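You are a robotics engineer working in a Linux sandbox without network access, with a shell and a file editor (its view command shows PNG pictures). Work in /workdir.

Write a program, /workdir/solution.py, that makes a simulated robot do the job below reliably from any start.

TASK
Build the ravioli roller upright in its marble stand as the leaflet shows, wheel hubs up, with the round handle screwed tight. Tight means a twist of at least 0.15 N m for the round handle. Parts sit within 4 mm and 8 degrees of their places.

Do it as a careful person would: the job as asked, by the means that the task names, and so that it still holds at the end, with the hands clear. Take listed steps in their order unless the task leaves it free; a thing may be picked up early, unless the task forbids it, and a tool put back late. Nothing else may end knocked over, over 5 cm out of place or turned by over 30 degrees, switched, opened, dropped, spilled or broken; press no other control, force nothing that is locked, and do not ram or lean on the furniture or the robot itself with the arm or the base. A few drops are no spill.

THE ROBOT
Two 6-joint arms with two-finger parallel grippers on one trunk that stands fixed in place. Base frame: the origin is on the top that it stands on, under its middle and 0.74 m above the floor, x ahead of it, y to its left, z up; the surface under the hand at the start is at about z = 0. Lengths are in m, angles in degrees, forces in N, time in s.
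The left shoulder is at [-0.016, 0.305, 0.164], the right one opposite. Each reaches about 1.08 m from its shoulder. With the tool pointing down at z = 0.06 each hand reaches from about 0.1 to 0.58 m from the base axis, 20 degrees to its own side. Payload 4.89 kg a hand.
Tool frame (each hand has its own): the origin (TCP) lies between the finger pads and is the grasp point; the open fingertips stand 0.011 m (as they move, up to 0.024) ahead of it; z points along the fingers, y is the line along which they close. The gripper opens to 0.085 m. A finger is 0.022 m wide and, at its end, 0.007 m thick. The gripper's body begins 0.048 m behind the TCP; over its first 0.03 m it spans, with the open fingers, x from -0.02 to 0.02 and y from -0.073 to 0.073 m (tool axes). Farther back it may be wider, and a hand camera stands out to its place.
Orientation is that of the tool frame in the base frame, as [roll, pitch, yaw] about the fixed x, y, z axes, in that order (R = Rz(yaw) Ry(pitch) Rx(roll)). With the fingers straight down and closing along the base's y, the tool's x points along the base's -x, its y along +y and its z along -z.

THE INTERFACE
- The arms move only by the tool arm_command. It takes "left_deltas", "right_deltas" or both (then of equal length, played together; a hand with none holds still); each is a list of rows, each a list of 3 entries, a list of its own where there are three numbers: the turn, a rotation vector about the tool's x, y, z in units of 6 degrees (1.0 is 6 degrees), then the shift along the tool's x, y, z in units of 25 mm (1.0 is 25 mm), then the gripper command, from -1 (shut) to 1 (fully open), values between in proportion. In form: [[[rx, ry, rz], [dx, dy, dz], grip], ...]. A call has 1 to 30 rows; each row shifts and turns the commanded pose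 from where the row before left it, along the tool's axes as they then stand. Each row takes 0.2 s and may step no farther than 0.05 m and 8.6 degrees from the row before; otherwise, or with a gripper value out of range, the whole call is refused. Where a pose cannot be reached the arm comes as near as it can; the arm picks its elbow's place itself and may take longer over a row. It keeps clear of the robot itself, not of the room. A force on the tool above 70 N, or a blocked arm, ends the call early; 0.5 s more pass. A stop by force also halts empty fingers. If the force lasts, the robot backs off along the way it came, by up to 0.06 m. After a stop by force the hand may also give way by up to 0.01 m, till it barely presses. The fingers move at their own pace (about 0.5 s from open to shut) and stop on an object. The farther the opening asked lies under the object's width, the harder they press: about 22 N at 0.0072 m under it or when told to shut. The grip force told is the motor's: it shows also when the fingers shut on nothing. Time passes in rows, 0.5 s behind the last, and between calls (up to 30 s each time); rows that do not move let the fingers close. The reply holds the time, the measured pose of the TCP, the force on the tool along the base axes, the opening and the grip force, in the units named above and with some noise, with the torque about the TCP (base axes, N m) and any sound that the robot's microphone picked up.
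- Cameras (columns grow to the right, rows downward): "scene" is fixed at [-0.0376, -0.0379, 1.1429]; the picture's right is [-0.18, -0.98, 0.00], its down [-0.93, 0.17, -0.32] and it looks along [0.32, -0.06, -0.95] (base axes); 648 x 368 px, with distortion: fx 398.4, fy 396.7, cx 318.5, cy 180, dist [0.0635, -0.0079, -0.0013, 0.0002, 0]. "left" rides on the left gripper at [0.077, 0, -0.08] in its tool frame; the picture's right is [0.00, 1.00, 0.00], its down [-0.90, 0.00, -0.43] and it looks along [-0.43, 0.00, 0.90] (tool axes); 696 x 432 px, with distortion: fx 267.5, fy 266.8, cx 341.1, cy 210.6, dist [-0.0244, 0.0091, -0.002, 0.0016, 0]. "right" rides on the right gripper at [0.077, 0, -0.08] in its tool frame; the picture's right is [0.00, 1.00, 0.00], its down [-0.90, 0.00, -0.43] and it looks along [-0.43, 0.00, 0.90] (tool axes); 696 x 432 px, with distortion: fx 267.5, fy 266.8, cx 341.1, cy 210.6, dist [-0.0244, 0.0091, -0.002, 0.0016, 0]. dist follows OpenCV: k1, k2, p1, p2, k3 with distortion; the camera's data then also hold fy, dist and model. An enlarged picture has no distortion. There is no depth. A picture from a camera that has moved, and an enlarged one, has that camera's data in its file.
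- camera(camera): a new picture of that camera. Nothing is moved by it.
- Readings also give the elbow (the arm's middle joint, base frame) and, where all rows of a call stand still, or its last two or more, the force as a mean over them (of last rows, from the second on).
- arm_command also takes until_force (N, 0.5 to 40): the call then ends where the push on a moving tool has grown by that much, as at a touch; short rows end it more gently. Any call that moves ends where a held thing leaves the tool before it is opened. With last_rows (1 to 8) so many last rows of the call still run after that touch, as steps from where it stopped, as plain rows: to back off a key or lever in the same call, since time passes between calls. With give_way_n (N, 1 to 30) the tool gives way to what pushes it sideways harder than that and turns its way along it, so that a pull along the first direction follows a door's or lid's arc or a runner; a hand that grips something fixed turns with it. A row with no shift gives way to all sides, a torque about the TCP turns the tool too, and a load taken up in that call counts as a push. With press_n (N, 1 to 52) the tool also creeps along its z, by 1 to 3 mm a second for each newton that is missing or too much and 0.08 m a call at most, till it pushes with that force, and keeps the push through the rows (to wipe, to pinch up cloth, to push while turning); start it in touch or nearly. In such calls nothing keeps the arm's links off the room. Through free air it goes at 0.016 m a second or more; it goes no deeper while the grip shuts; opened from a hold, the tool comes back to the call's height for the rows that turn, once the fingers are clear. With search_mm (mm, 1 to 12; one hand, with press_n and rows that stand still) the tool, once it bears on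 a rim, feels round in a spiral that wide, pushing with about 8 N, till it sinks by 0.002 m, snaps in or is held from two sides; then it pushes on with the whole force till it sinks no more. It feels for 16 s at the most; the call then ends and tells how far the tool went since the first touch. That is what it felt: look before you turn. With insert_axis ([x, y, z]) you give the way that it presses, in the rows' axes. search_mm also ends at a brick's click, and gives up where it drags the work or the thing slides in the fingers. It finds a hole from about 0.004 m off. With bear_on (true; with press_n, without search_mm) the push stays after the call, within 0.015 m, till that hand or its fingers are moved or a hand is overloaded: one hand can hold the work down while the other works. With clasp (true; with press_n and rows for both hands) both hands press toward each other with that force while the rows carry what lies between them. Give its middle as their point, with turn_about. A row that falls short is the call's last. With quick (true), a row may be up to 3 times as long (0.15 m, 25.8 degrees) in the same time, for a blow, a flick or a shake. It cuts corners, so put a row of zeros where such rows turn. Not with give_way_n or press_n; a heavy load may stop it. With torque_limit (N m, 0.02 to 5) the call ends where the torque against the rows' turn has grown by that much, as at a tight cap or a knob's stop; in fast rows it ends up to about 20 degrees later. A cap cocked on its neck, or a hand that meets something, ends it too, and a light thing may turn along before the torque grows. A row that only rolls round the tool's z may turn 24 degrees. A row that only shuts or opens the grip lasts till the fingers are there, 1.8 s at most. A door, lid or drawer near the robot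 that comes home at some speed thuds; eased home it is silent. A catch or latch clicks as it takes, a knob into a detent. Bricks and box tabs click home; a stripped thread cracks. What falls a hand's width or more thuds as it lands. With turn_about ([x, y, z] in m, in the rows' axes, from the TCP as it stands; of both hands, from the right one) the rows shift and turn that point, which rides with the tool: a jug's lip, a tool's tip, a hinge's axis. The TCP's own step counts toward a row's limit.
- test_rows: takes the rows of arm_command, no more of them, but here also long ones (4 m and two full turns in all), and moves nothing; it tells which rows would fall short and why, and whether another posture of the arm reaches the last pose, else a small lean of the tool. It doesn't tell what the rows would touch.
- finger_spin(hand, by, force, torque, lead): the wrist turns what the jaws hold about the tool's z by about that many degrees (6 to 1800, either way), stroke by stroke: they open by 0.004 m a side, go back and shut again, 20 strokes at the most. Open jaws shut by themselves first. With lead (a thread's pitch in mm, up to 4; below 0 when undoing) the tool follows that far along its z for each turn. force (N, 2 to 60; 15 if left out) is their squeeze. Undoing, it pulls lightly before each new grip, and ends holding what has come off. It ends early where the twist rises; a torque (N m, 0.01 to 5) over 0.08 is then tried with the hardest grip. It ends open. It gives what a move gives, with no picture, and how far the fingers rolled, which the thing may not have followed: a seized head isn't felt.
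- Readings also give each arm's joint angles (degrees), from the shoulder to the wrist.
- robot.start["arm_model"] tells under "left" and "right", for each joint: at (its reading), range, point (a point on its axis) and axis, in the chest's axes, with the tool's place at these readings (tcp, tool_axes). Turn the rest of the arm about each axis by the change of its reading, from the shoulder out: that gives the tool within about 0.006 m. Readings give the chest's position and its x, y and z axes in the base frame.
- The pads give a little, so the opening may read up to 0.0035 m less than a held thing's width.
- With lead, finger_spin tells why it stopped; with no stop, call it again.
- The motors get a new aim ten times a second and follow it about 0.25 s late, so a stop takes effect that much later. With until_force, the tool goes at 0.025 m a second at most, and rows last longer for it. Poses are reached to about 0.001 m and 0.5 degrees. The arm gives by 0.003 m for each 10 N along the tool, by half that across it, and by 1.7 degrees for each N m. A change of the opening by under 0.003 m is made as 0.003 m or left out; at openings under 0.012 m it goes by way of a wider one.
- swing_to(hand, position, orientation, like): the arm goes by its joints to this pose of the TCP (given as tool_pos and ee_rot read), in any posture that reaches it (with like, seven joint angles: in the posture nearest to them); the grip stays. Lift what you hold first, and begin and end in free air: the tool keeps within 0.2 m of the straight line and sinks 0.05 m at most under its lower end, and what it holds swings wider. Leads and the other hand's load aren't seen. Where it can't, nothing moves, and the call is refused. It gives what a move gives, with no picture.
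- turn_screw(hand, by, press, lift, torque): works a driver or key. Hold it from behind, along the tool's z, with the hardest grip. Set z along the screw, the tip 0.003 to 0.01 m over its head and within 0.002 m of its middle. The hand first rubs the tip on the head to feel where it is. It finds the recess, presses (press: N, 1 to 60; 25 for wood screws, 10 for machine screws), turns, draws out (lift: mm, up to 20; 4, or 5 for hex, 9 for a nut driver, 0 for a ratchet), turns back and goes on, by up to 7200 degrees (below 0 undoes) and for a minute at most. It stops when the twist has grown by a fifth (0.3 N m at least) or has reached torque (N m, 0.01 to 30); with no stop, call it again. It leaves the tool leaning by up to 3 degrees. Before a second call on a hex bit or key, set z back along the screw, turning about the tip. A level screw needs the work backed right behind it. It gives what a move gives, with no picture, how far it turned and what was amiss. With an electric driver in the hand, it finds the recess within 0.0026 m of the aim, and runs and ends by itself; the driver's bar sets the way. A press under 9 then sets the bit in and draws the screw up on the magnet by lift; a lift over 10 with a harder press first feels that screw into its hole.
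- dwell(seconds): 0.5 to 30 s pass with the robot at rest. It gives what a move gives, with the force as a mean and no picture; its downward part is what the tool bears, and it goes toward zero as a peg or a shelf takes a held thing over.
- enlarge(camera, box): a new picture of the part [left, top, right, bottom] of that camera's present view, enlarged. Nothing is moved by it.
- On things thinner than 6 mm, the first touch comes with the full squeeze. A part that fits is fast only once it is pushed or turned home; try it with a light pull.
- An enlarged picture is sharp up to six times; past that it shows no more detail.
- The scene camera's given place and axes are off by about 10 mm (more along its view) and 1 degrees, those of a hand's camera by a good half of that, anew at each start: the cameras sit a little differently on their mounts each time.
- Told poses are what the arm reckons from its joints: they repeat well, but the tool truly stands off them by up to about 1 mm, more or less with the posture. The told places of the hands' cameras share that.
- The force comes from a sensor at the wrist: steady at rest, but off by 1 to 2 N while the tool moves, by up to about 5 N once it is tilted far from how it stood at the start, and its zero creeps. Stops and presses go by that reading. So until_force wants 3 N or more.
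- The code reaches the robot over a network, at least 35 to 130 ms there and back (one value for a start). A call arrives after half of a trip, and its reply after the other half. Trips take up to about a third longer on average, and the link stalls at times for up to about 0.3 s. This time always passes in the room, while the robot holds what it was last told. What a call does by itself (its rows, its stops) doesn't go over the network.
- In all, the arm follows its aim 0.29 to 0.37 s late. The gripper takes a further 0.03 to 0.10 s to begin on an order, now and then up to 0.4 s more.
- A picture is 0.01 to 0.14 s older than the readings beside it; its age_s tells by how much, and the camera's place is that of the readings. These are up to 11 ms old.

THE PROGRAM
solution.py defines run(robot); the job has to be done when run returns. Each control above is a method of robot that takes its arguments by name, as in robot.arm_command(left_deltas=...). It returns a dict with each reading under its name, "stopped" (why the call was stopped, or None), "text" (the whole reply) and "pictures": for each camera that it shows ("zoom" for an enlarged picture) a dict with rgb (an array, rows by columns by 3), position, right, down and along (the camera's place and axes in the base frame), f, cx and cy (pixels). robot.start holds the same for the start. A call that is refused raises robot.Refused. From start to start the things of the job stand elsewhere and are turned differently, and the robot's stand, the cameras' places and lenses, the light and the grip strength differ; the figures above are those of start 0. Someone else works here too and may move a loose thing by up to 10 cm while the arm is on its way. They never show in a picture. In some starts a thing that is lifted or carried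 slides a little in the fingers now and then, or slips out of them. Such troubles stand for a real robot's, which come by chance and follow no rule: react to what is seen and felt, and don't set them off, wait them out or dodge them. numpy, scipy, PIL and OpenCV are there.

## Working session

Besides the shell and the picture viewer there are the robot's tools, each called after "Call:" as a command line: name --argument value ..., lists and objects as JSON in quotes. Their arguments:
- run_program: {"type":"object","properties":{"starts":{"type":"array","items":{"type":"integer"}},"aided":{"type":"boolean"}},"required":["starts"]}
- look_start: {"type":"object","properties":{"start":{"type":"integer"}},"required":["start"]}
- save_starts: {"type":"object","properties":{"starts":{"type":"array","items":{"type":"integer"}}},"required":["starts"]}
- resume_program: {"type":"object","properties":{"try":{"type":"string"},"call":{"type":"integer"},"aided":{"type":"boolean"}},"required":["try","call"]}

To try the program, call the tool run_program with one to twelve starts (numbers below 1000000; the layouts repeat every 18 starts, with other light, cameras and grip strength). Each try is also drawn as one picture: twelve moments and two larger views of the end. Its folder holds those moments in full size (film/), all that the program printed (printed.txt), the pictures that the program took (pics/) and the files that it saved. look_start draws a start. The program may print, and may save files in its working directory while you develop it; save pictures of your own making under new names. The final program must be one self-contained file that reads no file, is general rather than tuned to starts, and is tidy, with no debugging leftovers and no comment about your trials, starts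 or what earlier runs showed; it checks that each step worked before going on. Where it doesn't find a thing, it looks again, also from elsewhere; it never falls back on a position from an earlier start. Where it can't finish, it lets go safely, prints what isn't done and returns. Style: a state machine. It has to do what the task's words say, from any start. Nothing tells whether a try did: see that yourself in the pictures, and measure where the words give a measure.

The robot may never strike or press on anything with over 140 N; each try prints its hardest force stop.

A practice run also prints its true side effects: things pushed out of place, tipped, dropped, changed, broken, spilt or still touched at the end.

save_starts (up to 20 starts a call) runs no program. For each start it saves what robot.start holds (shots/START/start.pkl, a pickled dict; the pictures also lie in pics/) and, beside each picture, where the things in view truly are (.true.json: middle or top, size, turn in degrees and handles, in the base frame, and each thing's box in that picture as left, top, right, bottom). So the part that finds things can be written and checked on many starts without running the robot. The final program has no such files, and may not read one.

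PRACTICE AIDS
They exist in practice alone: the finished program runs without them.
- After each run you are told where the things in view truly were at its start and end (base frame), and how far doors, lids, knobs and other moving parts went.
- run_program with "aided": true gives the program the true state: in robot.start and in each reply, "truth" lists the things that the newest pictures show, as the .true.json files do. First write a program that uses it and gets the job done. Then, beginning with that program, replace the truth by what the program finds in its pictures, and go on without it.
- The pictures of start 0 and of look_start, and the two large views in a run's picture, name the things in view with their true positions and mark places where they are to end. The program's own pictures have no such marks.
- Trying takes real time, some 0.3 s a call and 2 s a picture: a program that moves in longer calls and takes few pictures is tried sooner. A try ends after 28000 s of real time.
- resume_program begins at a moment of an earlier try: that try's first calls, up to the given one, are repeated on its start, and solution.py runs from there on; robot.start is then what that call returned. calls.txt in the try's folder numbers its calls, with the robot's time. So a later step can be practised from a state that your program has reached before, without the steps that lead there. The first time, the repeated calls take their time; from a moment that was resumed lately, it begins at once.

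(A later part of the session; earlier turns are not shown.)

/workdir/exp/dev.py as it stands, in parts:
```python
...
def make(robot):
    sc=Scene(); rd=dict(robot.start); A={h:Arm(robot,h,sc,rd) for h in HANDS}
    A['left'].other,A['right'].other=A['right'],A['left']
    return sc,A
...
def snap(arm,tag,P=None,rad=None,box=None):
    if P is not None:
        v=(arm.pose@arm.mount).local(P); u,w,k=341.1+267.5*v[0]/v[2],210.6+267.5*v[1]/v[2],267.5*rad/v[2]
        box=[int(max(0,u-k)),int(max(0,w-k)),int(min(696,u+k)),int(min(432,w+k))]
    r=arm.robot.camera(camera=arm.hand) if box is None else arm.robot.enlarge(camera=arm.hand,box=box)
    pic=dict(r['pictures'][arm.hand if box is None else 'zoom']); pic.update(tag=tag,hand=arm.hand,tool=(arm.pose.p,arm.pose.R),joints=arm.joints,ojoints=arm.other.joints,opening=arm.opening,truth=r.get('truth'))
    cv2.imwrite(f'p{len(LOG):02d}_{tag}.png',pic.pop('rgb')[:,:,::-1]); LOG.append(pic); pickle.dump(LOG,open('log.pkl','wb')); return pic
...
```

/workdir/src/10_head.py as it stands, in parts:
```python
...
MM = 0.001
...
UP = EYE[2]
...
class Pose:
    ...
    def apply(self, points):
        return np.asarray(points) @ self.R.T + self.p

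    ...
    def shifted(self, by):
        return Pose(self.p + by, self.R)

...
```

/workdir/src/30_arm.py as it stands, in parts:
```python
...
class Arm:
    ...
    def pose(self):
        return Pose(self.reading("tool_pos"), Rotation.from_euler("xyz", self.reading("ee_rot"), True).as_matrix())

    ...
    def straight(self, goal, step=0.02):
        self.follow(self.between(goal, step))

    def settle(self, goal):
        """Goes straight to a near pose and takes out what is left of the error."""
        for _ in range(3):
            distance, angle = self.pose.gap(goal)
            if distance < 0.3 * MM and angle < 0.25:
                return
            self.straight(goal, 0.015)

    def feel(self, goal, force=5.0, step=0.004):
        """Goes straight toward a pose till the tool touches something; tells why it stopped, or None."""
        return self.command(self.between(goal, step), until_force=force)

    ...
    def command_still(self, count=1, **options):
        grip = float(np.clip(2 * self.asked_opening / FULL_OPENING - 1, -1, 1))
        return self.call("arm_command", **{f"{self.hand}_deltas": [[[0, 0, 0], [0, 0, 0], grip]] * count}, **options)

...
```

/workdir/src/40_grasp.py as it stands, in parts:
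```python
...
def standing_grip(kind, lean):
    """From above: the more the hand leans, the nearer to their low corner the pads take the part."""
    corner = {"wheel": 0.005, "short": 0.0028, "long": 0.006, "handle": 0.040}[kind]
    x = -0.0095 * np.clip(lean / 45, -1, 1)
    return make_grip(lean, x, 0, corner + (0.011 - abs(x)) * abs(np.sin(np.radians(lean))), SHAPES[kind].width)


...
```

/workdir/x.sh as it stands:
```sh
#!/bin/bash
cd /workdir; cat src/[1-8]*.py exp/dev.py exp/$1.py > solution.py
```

View /workdir/v/a.png

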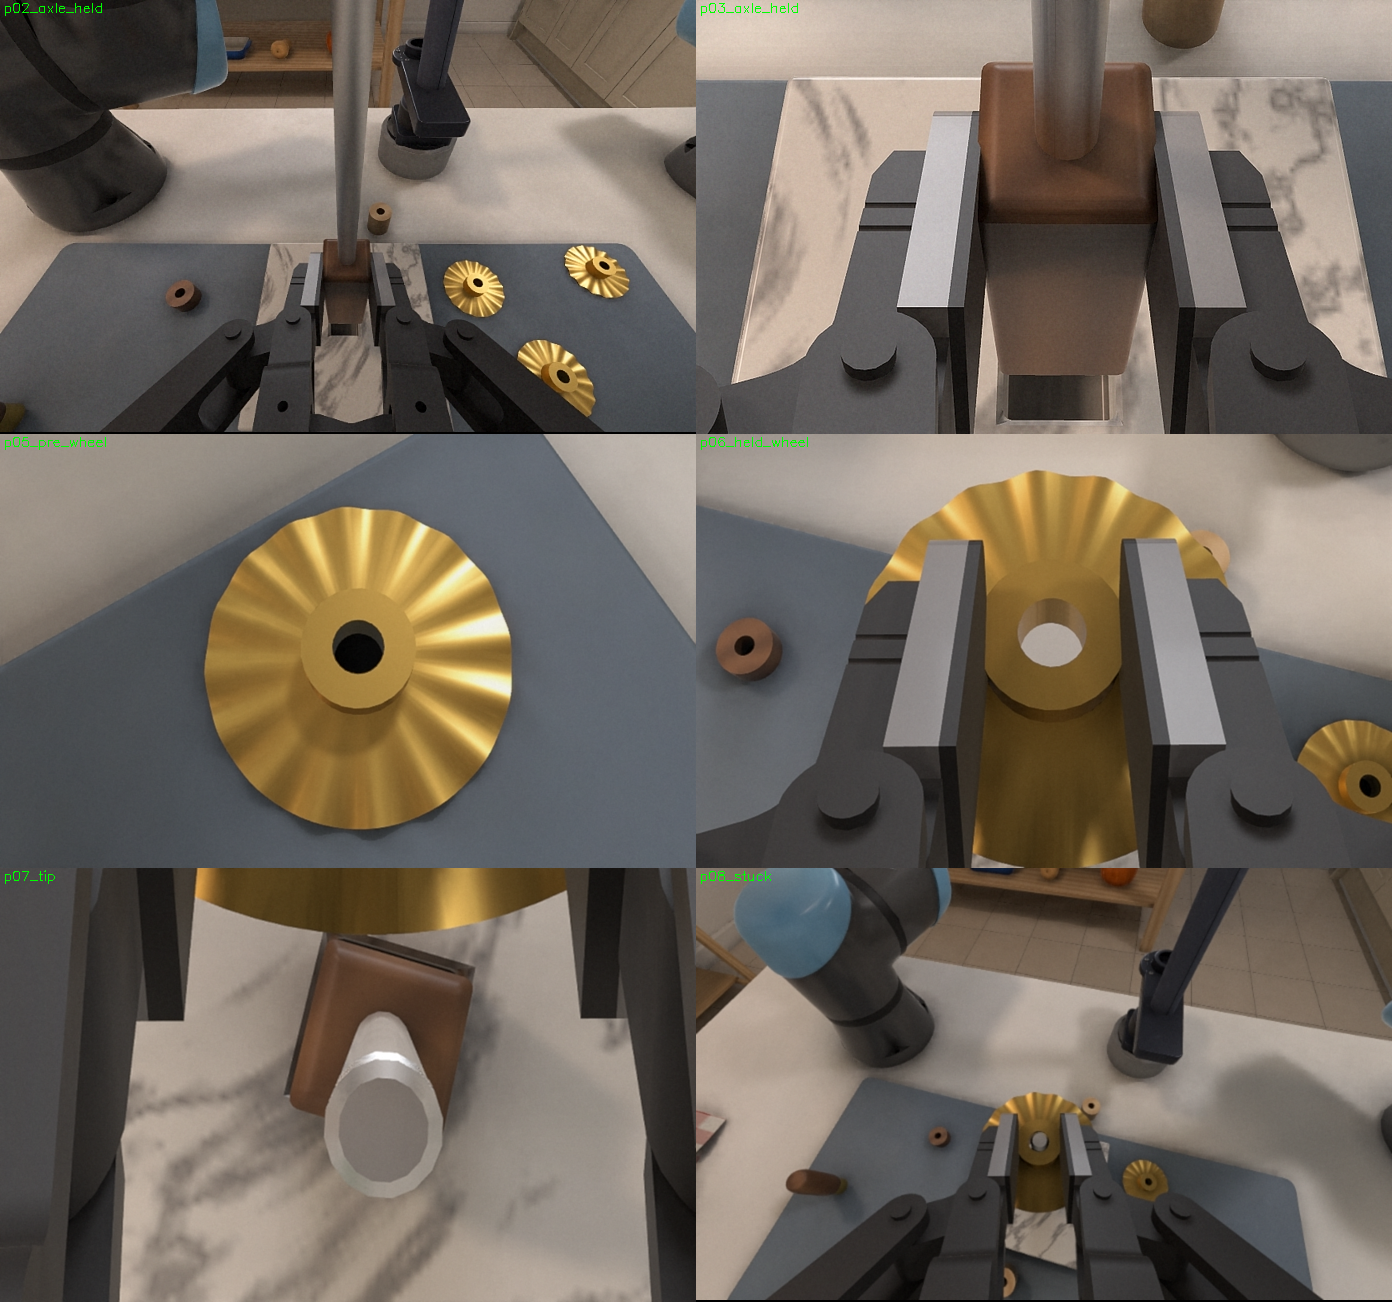

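```bash
cd /workdir; cat > exp/e5.py <<'E'
def run(robot):
    sc,A=make(robot); a=A['left']; a.asked_opening=0; g=standing_grip('wheel',53); a.in_hand=g.in_hand
    def rep(tag,st=''): print(tag,((a.pose@a.in_hand).p*1000).round(1),a.readings['left_wrist_force'],(st or '')[:30])
    snap(a,'stuck',(a.pose@a.in_hand).apply([0,0,.02]),.012)
    p0=a.pose
    for k in range(4):
        a.straight(p0.shifted(-UP*.0007*(k+1))); a.command_still(3); rep('push')
    a.straight(p0.shifted(UP*.004))
    for dx,dy in ((0,0),(-1,0.5),(-1,-1),(-2,0.5),(-1,2),(1,.5),(-3,.5),(-1,3.5)):
        p=p0.shifted(np.array([dx,dy,4])*MM); a.settle(p); st=a.feel(p.shifted(-UP*.03),5,.004); rep((dx,dy),st)
        a.straight(p,.005); 
    a.settle(p0.shifted(np.array([-1,.5,4])*MM)); st=a.feel(a.pose.shifted(-UP*.165),5,.007); rep('down',st)
E
./x.sh e5
```

```text
(no output)
```

Call:
resume_program --try "runs/008_start13" --call 53 --aided true

```text
start 13: the program ran to its end; ended at 145 s after 53 calls; force stops 0; side effects: rr wheel1 is still touched; picture: runs/009_start13/film.png
truly, at the start (base frame, m): marble stand middle [0.245, -0.1, 0.032], turned -90.0 degrees; axle middle [0.4, -0.22, 0.023], turned 83.0 degrees; fluted wheel middle [0.205, 0.025, 0.019], turned -90.0 degrees; fluted wheel middle [0.188, 0.154, 0.019], turned 133.0 degrees; fluted wheel middle [0.281, 0.068, 0.019], turned -56.0 degrees; short spacer middle [0.362, -0.271, 0.02], turned -88.0 degrees; fluted wheel middle [0.374, 0.131, 0.019], turned -65.0 degrees; long spacer middle [0.344, -0.116, 0.027], turned 81.0 degrees; fluted wheel middle [0.375, 0.018, 0.019], turned 168.0 degrees; round handle middle [0.31, -0.355, 0.047], turned -90.0 degrees; ravioli roller leaflet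 middle [0.58, 0.15, 0.133], turned -90.0 degrees; green t-shirt middle [0.583, -0.241, 0.032], its own corners (two of the hem, then the upper outer ends) [[0.504, -0.245, 0.001], [0.576, -0.237, 0.001], [0.632, -0.339, 0.001], [0.528, -0.164, 0.001]], the middle of its top edge [0.667, -0.263, 0.005], 21% lying open; ravioli roller board middle [0.305, -0.1, 0.012], turned -90.0 degrees; red tea towel middle [0.41, -0.623, 0.02], its own corners [[0.519, -0.547, 0.001], [0.466, -0.646, 0.001], [0.463, -0.658, 0.013], [0.323, -0.585, 0.006]], 22% lying open
truly, at the end (base frame, m): marble stand middle [0.245, -0.1, 0.032], turned -90.0 degrees; axle middle [0.245, -0.1, 0.144], turned -180.0 degrees; fluted wheel middle [0.205, 0.025, 0.019], turned -90.0 degrees; long spacer middle [0.125, -0.06, 0.015], turned 0.0 degrees; fluted wheel middle [0.244, -0.1, 0.103], turned 176.0 degrees; short spacer middle [0.217, -0.25, 0.02], turned -175.0 degrees; fluted wheel middle [0.281, 0.068, 0.019], turned -56.0 degrees; short spacer middle [0.362, -0.271, 0.02], turned -87.0 degrees; fluted wheel middle [0.374, 0.131, 0.019], turned -65.0 degrees; long spacer middle [0.344, -0.116, 0.027], turned 81.0 degrees; fluted wheel middle [0.375, 0.018, 0.019], turned 168.0 degrees; round handle middle [0.31, -0.355, 0.047], turned -90.0 degrees; ravioli roller board middle [0.305, -0.1, 0.012], turned -90.0 degrees; green t-shirt middle [0.583, -0.241, 0.032], its own corners (two of the hem, then the upper outer ends) [[0.504, -0.245, 0.001], [0.576, -0.237, 0.001], [0.632, -0.339, 0.001], [0.528, -0.164, 0.001]], the middle of its top edge [0.667, -0.263, 0.005], 21% lying open; ravioli roller leaflet middle [0.58, 0.15, 0.133], turned -90.0 degrees
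push [ 246.  -100.5  247.6] [-0.8, 0.4, -0.8] 
push [ 245.8 -100.6  245.5] [-0.6, 0.1, -0.9] 
push [ 245.8 -100.6  245.5] [-0.7, 0.1, -0.8] 
push [ 246.1 -100.5  244.3] [-0.7, 0.1, -0.9] 
(0, 0) [ 245.8 -100.8  247.7] [-0.7, 0.2, -1.3] stopped in row 3 (left hand): 
(-1, 0.5) [ 244.1 -100.2  247.9] [-0.4, 0.3, 0.4] stopped in row 3 (left hand): 
(-1, -1) [ 244.6 -101.4  247.8] [-0.8, -0.4, -1.3] stopped in row 3 (left hand): 
(-2, 0.5) [243.8 -99.4 247.8] [-0.4, 0.1, 0.4] stopped in row 3 (left hand): 
(-1, 2) [244.9 -98.1 221.8] [-0.9, 0.0, -1.2] 
(1, 0.5) [ 247.1 -100.5  248. ] [0.0, -0.1, -1.4] stopped in row 3 (left hand): 
(-3, 0.5) [243.3 -99.4 247.5] [-0.6, 0.3, -1.4] stopped in row 3 (left hand): 
(-1, 3.5) [245.  -96.8 221.8] [-0.7, 0.2, -1.4] 
down [245.1 -98.9  95.8] [-0.3, -0.4, -0.3] stopped in row 24 (left hand):
```

```bash
cd /workdir && cat x.sh && ls -la src exp tools runs && cat src/10_head.py src/20_model.py
```

```text
#!/bin/bash
cd /workdir; cat src/[1-8]*.py exp/dev.py exp/$1.py > solution.py
exp:
total 40
drwxr-xr-x  2 agent agent 4096 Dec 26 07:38 .
drwxr-xr-x 10 agent agent 4096 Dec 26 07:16 ..
-rw-r--r--  1 agent agent 5116 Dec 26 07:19 base.py
-rw-r--r--  1 agent agent 2399 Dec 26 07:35 dev.py
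-rw-r--r--  1 agent agent 2073 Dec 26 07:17 e1.py
-rw-r--r--  1 agent agent 1385 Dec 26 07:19 e2.py
-rw-r--r--  1 agent agent  363 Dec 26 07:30 e3.py
-rw-r--r--  1 agent agent 3348 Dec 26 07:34 e4.py
-rw-r--r--  1 agent agent  787 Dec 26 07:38 e5.py

runs:
total 44
drwxr-xr-x 11 agent agent 4096 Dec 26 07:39 .
drwxr-xr-x 10 agent agent 4096 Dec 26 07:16 ..
drwxr-xr-x  3 agent agent 4096 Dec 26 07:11 002_start1
drwxr-xr-x  4 agent agent 4096 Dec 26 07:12 003_start12
drwxr-xr-x  4 agent agent 4096 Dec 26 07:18 004_start12
drwxr-xr-x  4 agent agent 4096 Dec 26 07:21 005_start9
drwxr-xr-x  4 agent agent 4096 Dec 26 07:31 006_start11
drwxr-xr-x  4 agent agent 4096 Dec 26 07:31 006_start8
drwxr-xr-x  4 agent agent 4096 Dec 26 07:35 007_start13
drwxr-xr-x  4 agent agent 4096 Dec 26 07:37 008_start13
drwxr-xr-x  4 agent agent 4096 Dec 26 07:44 009_start13

src:
total 44
drwxr-xr-x  2 agent agent  4096 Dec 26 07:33 .
drwxr-xr-x 10 agent agent  4096 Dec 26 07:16 ..
-rw-r--r--  1 agent agent  3789 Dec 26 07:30 10_head.py
-rw-r--r--  1 agent agent 14156 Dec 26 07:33 20_model.py
-rw-r--r--  1 agent agent  5547 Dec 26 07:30 30_arm.py
-rw-r--r--  1 agent agent  5799 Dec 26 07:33 40_grasp.py

tools:
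total 24
drwxr-xr-x  2 agent agent 4096 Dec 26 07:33 .
drwxr-xr-x 10 agent agent 4096 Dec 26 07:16 ..
-rw-r--r--  1 agent agent  603 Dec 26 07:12 cat.py
-rw-r--r--  1 agent agent 2079 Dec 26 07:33 feas.py
-rw-r--r--  1 agent agent  772 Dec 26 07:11 mont.py
-rw-r--r--  1 agent agent  411 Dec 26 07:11 tr.py
"""Builds the ravioli roller upright in its marble stand.

The hand cameras find the parts and are calibrated on the marble's pattern. Wheels and spacers
are held with the hand leaning, so that the rod passes in front of it and each can be carried
down to its seat. A part that can't be taken that way where it lies is first set on a free spot.
Every move is checked against a model of the robot and of the things around it.
"""
import itertools
from collections import namedtuple

import cv2
import numpy as np
from scipy.ndimage import map_coordinates
from scipy.optimize import least_squares
from scipy.spatial.transform import Rotation

MM = 0.001
EYE = np.eye(3)
UP = EYE[2]
HANDS = ("left", "right")
SIDE = {"left": 1, "right": -1}

# The parts. A part's frame has its origin in the middle of its foot and z along its axis.
Shape = namedtuple("Shape", "name height width rings")      # rings: (radius, height) of its outline
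SHAPES = {
    "axle": Shape("axle", 0.240, 0.022, ()),
    "wheel": Shape("fluted wheel", 0.013, 0.020, ((0.028, 0.0015), (0.010, 0.013))),
    "long": Shape("long spacer", 0.030, 0.025, ((0.0125, 0.0), (0.0125, 0.030))),
    "short": Shape("short spacer", 0.016, 0.025, ((0.0125, 0.0), (0.0125, 0.016))),
    "handle": Shape("round handle", 0.070, 0.026, ((0.0105, 0.0), (0.013, 0.024), (0.013, 0.060), (0.011, 0.070))),
}
LEAFLET = ("axle", "wheel", "long", "wheel", "short", "wheel", "short", "wheel", "long", "wheel", "handle")
AXLE_WOOD = 0.070
ROD_RADIUS = 0.004
BORE_RADIUS = 0.0045
THREAD_PITCH_MM = 1.25
BOARD_HALF = np.array([0.15, 0.31])
BOARD_TOP = 0.012
STAND_HALF = 0.068
STAND_TOP = BOARD_TOP + 0.040
SOCKET_DEPTH = 0.028


class Setback(Exception):
    """A step did not work; the state machine decides how to go on."""


# ---------------------------------------------------------------- frames

def unit(v):
    v = np.asarray(v, float)
    return v / np.linalg.norm(v, axis=-1, keepdims=True)


def turn(rotation_vector):
    return Rotation.from_rotvec(rotation_vector).as_matrix()


def turn_of(matrix):
    return Rotation.from_matrix(matrix).as_rotvec()


def about(axis, degrees):
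    return turn(np.asarray(axis, float) * np.radians(degrees))


def angle_between(a, b):
    return np.degrees(np.arccos(np.clip(unit(a) @ unit(b), -1, 1)))


def axes_along(z):
    """Axes whose third one is z, with the first one as near to straight up as it can be."""
    z = unit(z)
    x = UP if abs(z[2]) < 0.7 else EYE[0]
    x = unit(x - z * (x @ z))
    return np.column_stack([x, np.cross(z, x), z])


class Pose:
    def __init__(self, p=(0, 0, 0), R=EYE):
        self.p, self.R = np.array(p, float), np.array(R, float)

    def __matmul__(self, other):
        return Pose(self.p + self.R @ other.p, self.R @ other.R)

    def inverse(self):
        return Pose(-self.R.T @ self.p, self.R.T)

    def apply(self, points):
        return np.asarray(points) @ self.R.T + self.p

    def local(self, points):
        return (np.asarray(points) - self.p) @ self.R

    def shifted(self, by):
        return Pose(self.p + by, self.R)

    def spun(self, degrees):
        return Pose(self.p, self.R @ about(UP, degrees))

    def toward(self, other, share):
        return Pose(self.p + (other.p - self.p) * share, self.R @ turn(turn_of(self.R.T @ other.R) * share))

    def gap(self, other):
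        """Distance and angle in degrees to another pose."""
        return np.linalg.norm(other.p - self.p), np.degrees(np.linalg.norm(turn_of(self.R.T @ other.R)))

    @property
    def z(self):
        return self.R[:, 2]


def tool_axes(azimuth, lean):
    """The tool pointing down with its camera toward the azimuth, then leaning so that the camera rises."""
    return about(UP, azimuth) @ np.diag([1.0, -1.0, -1.0]) @ about(EYE[1], lean)


# ---------------------------------------------------------------- the robot's shape

UPPER_ARM, FOREARM, WRIST_OFFSET, WRIST_LINK, TOOL_LENGTH = 0.425, 0.392, 0.134, 0.100, 0.242
JOINT_LOW = np.array([-160.0, -85.0, 15.0, -58.0, 18.0, -168.0])
JOINT_HIGH = np.array([160.0, 100.0, 160.0, 255.0, 162.0, 168.0])
CAMERA_MOUNT = Pose([0.077, 0, -0.08], np.column_stack([[0, 1, 0], unit([-0.9026, 0, -0.4305]),
                                                        unit([-0.4305, 0, 0.9026])]))
FULL_OPENING = 0.085


def arm_base(hand):
    return np.array([0.06, 0.42 * SIDE[hand], 0.164])


def forward(hand, joints):
    """For rows of joint angles: TCP places, tool axes and the links as capsules (end, end, radius)."""
    side, base = SIDE[hand], arm_base(hand)
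    q = np.radians(np.atleast_2d(joints)).T[:, :, None]
    out = EYE[0] * np.cos(q[0]) - side * EYE[1] * np.sin(q[0])
    across = np.cross(UP, out)
    inner = -side * across
    link = [out * np.sin(a) + UP * np.cos(a) for a in (q[1], q[1] + q[2], q[1] + q[2] - q[3] + np.pi / 2)]
    elbow = base + UPPER_ARM * link[0]
    wrist = elbow + FOREARM * link[1]
    centre = wrist + WRIST_OFFSET * inner + WRIST_LINK * link[2]
    z = inner * np.cos(q[4]) - np.cross(link[2], across) * np.sin(q[4])
    x = -link[2] * np.cos(q[5]) + side * np.cross(z, link[2]) * np.sin(q[5])
    shoulder = base + 0 * out
    capsules = [(shoulder - 0.12 * UP, shoulder + 0.02 * UP, 0.068),
                (shoulder, shoulder + 0.158 * inner, 0.062),
                (shoulder + 0.138 * inner, elbow + 0.138 * inner, 0.055),
                (elbow + 0.02 * inner, elbow + 0.147 * inner, 0.060),
                (elbow + 0.007 * inner, wrist + 0.007 * inner, 0.042),
                (wrist - 0.013 * inner, wrist + 0.127 * inner, 0.043),
                (centre - 0.112 * link[2], centre + 0.010 * link[2], 0.043),
                (centre - 0.020 * z, centre + 0.080 * z, 0.043)]
    return centre + TOOL_LENGTH * z, np.stack([x, np.cross(z, x), z], -1), capsules


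def tool_pose(hand, joints):
    p, R, _ = forward(hand, joints)
    return Pose(p[0], R[0])


def inverse(hand, poses):
    """Rows of joint angles for tool poses, elbow up; NaN where a pose is out of reach."""
    side = SIDE[hand]
    R = np.array([pose.R for pose in poses])
    x, z = R[:, :, 0], R[:, :, 2]
    centre = np.array([pose.p for pose in poses]) - TOOL_LENGTH * z - arm_base(hand)

    def dot(a, b):
        return (a * b).sum(-1)

    with np.errstate(invalid="ignore", divide="ignore"):
        heading = np.arctan2(centre[:, 1], centre[:, 0]) + side * np.arcsin(WRIST_OFFSET / np.hypot(*centre.T[:2]))
        out = np.column_stack([np.cos(heading), np.sin(heading), 0 * heading])
        across = np.cross(UP, out)
        link = unit(np.cross(z, across))
        wrist = centre - WRIST_LINK * link
        reach, height = dot(wrist, out), wrist[:, 2]
        bend = np.arccos((reach ** 2 + height ** 2 - UPPER_ARM ** 2 - FOREARM ** 2) / (2 * UPPER_ARM * FOREARM))
        lift = np.arctan2(reach, height) - np.arctan2(FOREARM * np.sin(bend), UPPER_ARM + FOREARM * np.cos(bend))
        pitch = lift + bend + np.pi / 2 - np.arctan2(dot(link, out), link[:, 2])
        q = np.degrees(np.column_stack([-side * heading, lift, bend, (pitch + 1.3) % (2 * np.pi) - 1.3,
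                                        np.arccos(-side * dot(z, across)),
                                        -side * np.arctan2(dot(np.cross(-link, x), z), dot(-link, x))]))
        q[~((q >= JOINT_LOW) & (q <= JOINT_HIGH)).all(1)] = np.nan
    return q


def fingertip(opening):
    """How far the fingertips stand ahead of the TCP."""
    return 0.024 - 0.057 + np.sqrt(0.057 ** 2 - (opening / 2 - 0.0064) ** 2)


def hand_spheres(opening):
    """The hand as rows of x, y, z, radius and the room that each sphere is to be given."""
    half, tip = opening / 2 / MM, fingertip(opening) / MM
    outer, inner = np.array([half + 24, tip - 49]), np.array([half + 6.5, tip - 43])
    finger = [(x, half + y, tip, 0, 0) for x in (-11, 0, 11) for y in (0, 7)]
    finger += [(x, half + 3.5, tip - z, 3.5, 0) for x in (-8, 0, 8) for z in (3.5, 10, 17, 25, 33)]
    finger += [(0, half + 7, tip - z, 8, 0) for z in (12, 22, 32)]
    for x in (-8, 8):
        finger += [(x, *inner, 8, 2), (x, *outer, 9, 2), (x, *(inner + (13, -67)) / 2, 11, 2)]
        finger += [(x, *(outer + ((64, -68) - outer) * t), 11, 2) for t in (0.5, 1)]
    rows = finger + [(x, -y, z, r, room) for x, y, z, r, room in finger]
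    rows += [(0, y, -68, 20, 2) for y in (-22, 0, 22)]
    rows += [(-43, y, z, 13, 3) for y in (-7, 7) for z in (-74, -94)]
    rows += [(-54, y, z, 0, 3) for y in (-14, 14) for z in (-63, -104)]
    rows += [(0, 0, z, 41, 4) for z in (-105, -130)]
    rows += [(79, 0, -82, 21, 2), (50, 0, -99, 10, 2)]
    return np.array(rows, float) * MM


class Solid:
    """A box or a cylinder along z, with rounded edges; a cylinder of no radius is a capsule."""

    def __init__(self, pose, half, rounding=0.0):
        self.pose, self.half, self.rounding = pose, np.array(half, float), rounding
        extent = self.half if len(half) == 3 else self.half[[0, 0, 1]]
        self.reach = np.abs(pose.R) @ extent + rounding

    @classmethod
    def capsule(cls, a, b, radius):
        a, b = np.ravel(a), np.ravel(b)
        return cls(Pose((a + b) / 2, axes_along(b - a)), (0, np.linalg.norm(b - a) / 2), radius)

    def distance(self, points):
        p = np.abs(self.pose.local(points))
        if len(self.half) == 2:
            p = np.stack([np.hypot(p[..., 0], p[..., 1]), p[..., 2]], -1)
        p -= self.half
        return np.linalg.norm(np.maximum(p, 0), axis=-1) + np.minimum(p.max(-1), 0) - self.rounding


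def arm_solids(hand, joints, opening):
    p, R, capsules = forward(hand, joints)
    tool = Pose(p[0], R[0])
    width = 0.075 if opening > 0.04 else 0.068
    return [Solid.capsule(*c) for c in capsules] + [
        Solid(tool @ Pose([0.02, 0, -0.10]), (0.08, 0.04, 0.045)),
        Solid(tool @ Pose([0, 0, -0.03]), (0.02, width, 0.054))]


POST = [Solid(Pose([-0.002, 0, 0.04]), (0.052, 0.04)),
        Solid(Pose([-0.03, 0, 0.098]), (0.104, 0.032, 0.016)),
        Solid.capsule([-0.007, 0, 0.1], [-0.23, 0, 1.1], 0.03)]


# ---------------------------------------------------------------- what stands around

class Part:
    def __init__(self, kind, pose):
        self.kind, self.shape, self.pose = kind, SHAPES[kind], pose
        self.misses = 0

    @property
    def middle(self):
        return self.pose.apply([0, 0, (AXLE_WOOD if self.kind == "axle" else self.shape.height) / 2])

    def solids(self):
        def piece(low, high, *across):
            return Solid(self.pose @ Pose([0, 0, (low + high) / 2]), (*across, (high - low) / 2))

        half, height = self.shape.width / 2, self.shape.height
        if self.kind == "axle":
            return [piece(0, AXLE_WOOD, half, half), piece(AXLE_WOOD, height, ROD_RADIUS)]
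        if self.kind == "wheel":
            return [piece(0, 0.0035, 0.028), piece(0, height, half)]
        return [piece(0, height, half)]

    def spheres(self):
        """The part in its own frame, in the form of hand_spheres."""
        half, height = self.shape.width / 2, self.shape.height
        if self.kind == "wheel":
            rows = [(0.02 * np.cos(a), 0.02 * np.sin(a), 0.004, 0.01) for a in np.arange(8) * np.pi / 4]
        elif self.kind == "axle":
            rows = [(0, 0, z, 0.016 if z < AXLE_WOOD else 0.008) for z in np.arange(0.01, height, 0.015)]
        else:
            rows = [(0, 0, z, half * 1.2) for z in np.arange(0.007, height, 0.008)]
        return np.column_stack([rows, np.zeros(len(rows))])


class Scene:
    """What is known of the table, and how much room a posture of an arm has there."""

    def __init__(self):
        self.board = None
        self.stand = None
        self.loose = []
        self.built = []
        self.unknown = []
        self.floors = [Solid(Pose([0.3, 0, -0.5]), (2, 2, 0.5))]

    def set_board(self, pose):
        self.board = pose
        self.floors[1:] = [Solid(pose, (*BOARD_HALF, BOARD_TOP))]

    def room_solids(self):
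        """The table, the limits of the work space, and the leaflet, cloths and wall around the board."""
        solids = self.floors + [Solid(Pose([-0.9, 0, 0]), (0.5, 2, 2))]
        solids += [Solid(Pose([0, 1.38 * side, 0]), (2, 0.5, 2)) for side in (-1, 1)]
        if self.board is None:
            return solids + [Solid(Pose([x, 0, 0]), (0.5, 2, z)) for x, z in ((0.3, 0.08), (0.85, 0.27), (1.12, 2))]
        slope = about(EYE[1], -55)
        far, end = BOARD_HALF
        return solids + [
            Solid(self.board @ Pose([0.865, 0, 0]), (0.5, 2, 2)),
            Solid(self.board @ Pose([far + 0.012, 0.255, 0], slope) @ Pose([0.17, 0, -0.1]), (0.175, 0.29, 0.1)),
            Solid(self.board @ Pose([far + 0.14, -0.15, 0]), (0.04, 0.08, 0.055), 0.06),
            Solid(self.board @ Pose([0.1, -end - 0.24, 0]), (0.15, 0.12, 0.04), 0.04)]

    def solids(self, without=()):
        solids = self.room_solids() + POST + self.unknown
        if self.stand is not None:
            solids.append(Solid(self.stand, (STAND_HALF, STAND_HALF, STAND_TOP)))
        for part in self.loose + self.built:
            if part not in without:
                solids += part.solids()
        return solids

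    def support(self, point):
        """Height of the surface under a point."""
        if self.stand is not None and (np.abs(self.stand.local(point)[:2]) < STAND_HALF).all():
            return STAND_TOP
        return BOARD_TOP if (np.abs(self.board.local(point)[:2]) < BOARD_HALF).all() else 0.0


ARM_ROOM = 0.010
ENOUGH_ROOM = 0.030


def arm_spheres(capsules):
    """Spheres along the capsules: their centres by posture, their radii and their links' numbers."""
    centres, radii, links = [], [], []
    for number, (a, b, radius) in enumerate(capsules):
        count = int(np.linalg.norm(a[0] - b[0]) / 0.04) + 2
        centres += [a + (b - a) * t for t in np.linspace(0, 1, count)]
        radii += [radius] * count
        links += [number] * count
    return np.stack(centres, 1), np.array(radii), np.array(links)


def clearance(hand, joints, spheres, solids):
    """The least spare room of each posture, with these spheres on the tool; below zero it is not safe."""
    joints = np.atleast_2d(joints)
    result = np.full(len(joints), -1.0)
    valid = ~np.isnan(joints).any(1)
    if not valid.any():
        return result
    p, R, capsules = forward(hand, joints[valid])
    centres, radii, links = arm_spheres(capsules)
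    moving = links >= 2
    points = np.concatenate([centres[:, moving], np.einsum("nij,kj->nki", R, spheres[:, :3]) + p[:, None]], 1)
    radii = np.concatenate([radii[moving] + ARM_ROOM, spheres[:, 3] + spheres[:, 4]])
    links = np.concatenate([links[moving], np.full(len(spheres), len(capsules))])
    room = np.full(points.shape[:2], ENOUGH_ROOM)
    for solid in solids:
        near = (np.abs(points - solid.pose.p) < solid.reach + (radii + ENOUGH_ROOM)[:, None]).all(-1)
        if near.any():
            room[near] = np.minimum(room[near], solid.distance(points[near]) - radii[np.nonzero(near)[1]])
    for number, first in ((0, 5), (1, 5), (2, 5), (4, 8)):
        a, b, radius = capsules[number]
        offset, span = points[:, links >= first] - a[:, None], (b - a)[:, None]
        share = np.clip((offset * span).sum(-1) / (span * span).sum(-1), 0, 1)
        gap = np.linalg.norm(offset - share[..., None] * span, axis=-1) - radius - radii[links >= first] - 0.004
        room[:, links >= first] = np.minimum(room[:, links >= first], gap)
    result[valid] = room.min(1)
    return result


# ---------------------------------------------------------------- paths

TRAVEL_ROOM = 0.012
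JOINT_LEVER = np.array([1.0, 1.0, 0.8, 0.5, 0.45, 0.2])


def joint_distance(a, b):
    return np.linalg.norm((np.asarray(a) - b) * JOINT_LEVER, axis=-1)


def plan_path(hand, start, goal, spheres, solids, rng):
    """Corners of a free path in joint space, or None."""
    at_ends = clearance(hand, [start, goal], spheres, solids)

    def free(a, b):
        steps = np.linspace(a, b, int(joint_distance(a, b) / 1.2) + 2)
        wanted = np.minimum.reduce([np.full(len(steps), TRAVEL_ROOM)] + [
            room - MM + joint_distance(steps, end) * 0.0006 for end, room in zip((start, goal), at_ends)])
        return all((clearance(hand, steps[k], spheres, solids) >= wanted[k]).all()
                   for k in (slice(4, None, 8), slice(None)) if len(steps[k]))

    def shortened(path):
        kept = [0]
        while kept[-1] < len(path) - 1:
            kept.append(next(k for k in range(len(path) - 1, kept[-1], -1)
                             if k == kept[-1] + 1 or free(path[kept[-1]], path[k])))
        return [path[k] for k in kept]

    if free(start, goal):
        return [start, goal]
    ends = [tool_pose(hand, q) for q in (start, goal)]
    for height in (0.16, 0.24, 0.32, 0.40):
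        raised = inverse(hand, [pose.shifted(UP * max(height - pose.p[2], 0.01)) for pose in ends])
        path = [start, *raised[~np.isnan(raised).any(1)], goal]
        if all(free(a, b) for a, b in zip(path, path[1:])):
            return shortened(path)

    low = np.maximum(np.minimum(start, goal) - (35, 45, 45, 50, 45, 50), JOINT_LOW)
    high = np.minimum(np.maximum(start, goal) + (35, 20, 25, 50, 45, 50), JOINT_HIGH)
    trees = ([[start]], [[goal]])
    for attempt in range(500):
        grown, other = trees[attempt % 2], trees[1 - attempt % 2]
        aim = rng.uniform(low, high)
        branch = min(grown, key=lambda path: joint_distance(path[-1], aim))
        new = branch[-1] + (aim - branch[-1]) * min(1, rng.uniform(6, 30) / joint_distance(branch[-1], aim))
        if not free(branch[-1], new):
            continue
        grown.append(branch + [new])
        meeting = min(other, key=lambda path: joint_distance(path[-1], new))
        if free(new, meeting[-1]):
            path = grown[-1] + meeting[::-1]
            return shortened(path if attempt % 2 == 0 else path[::-1])
    return None
```

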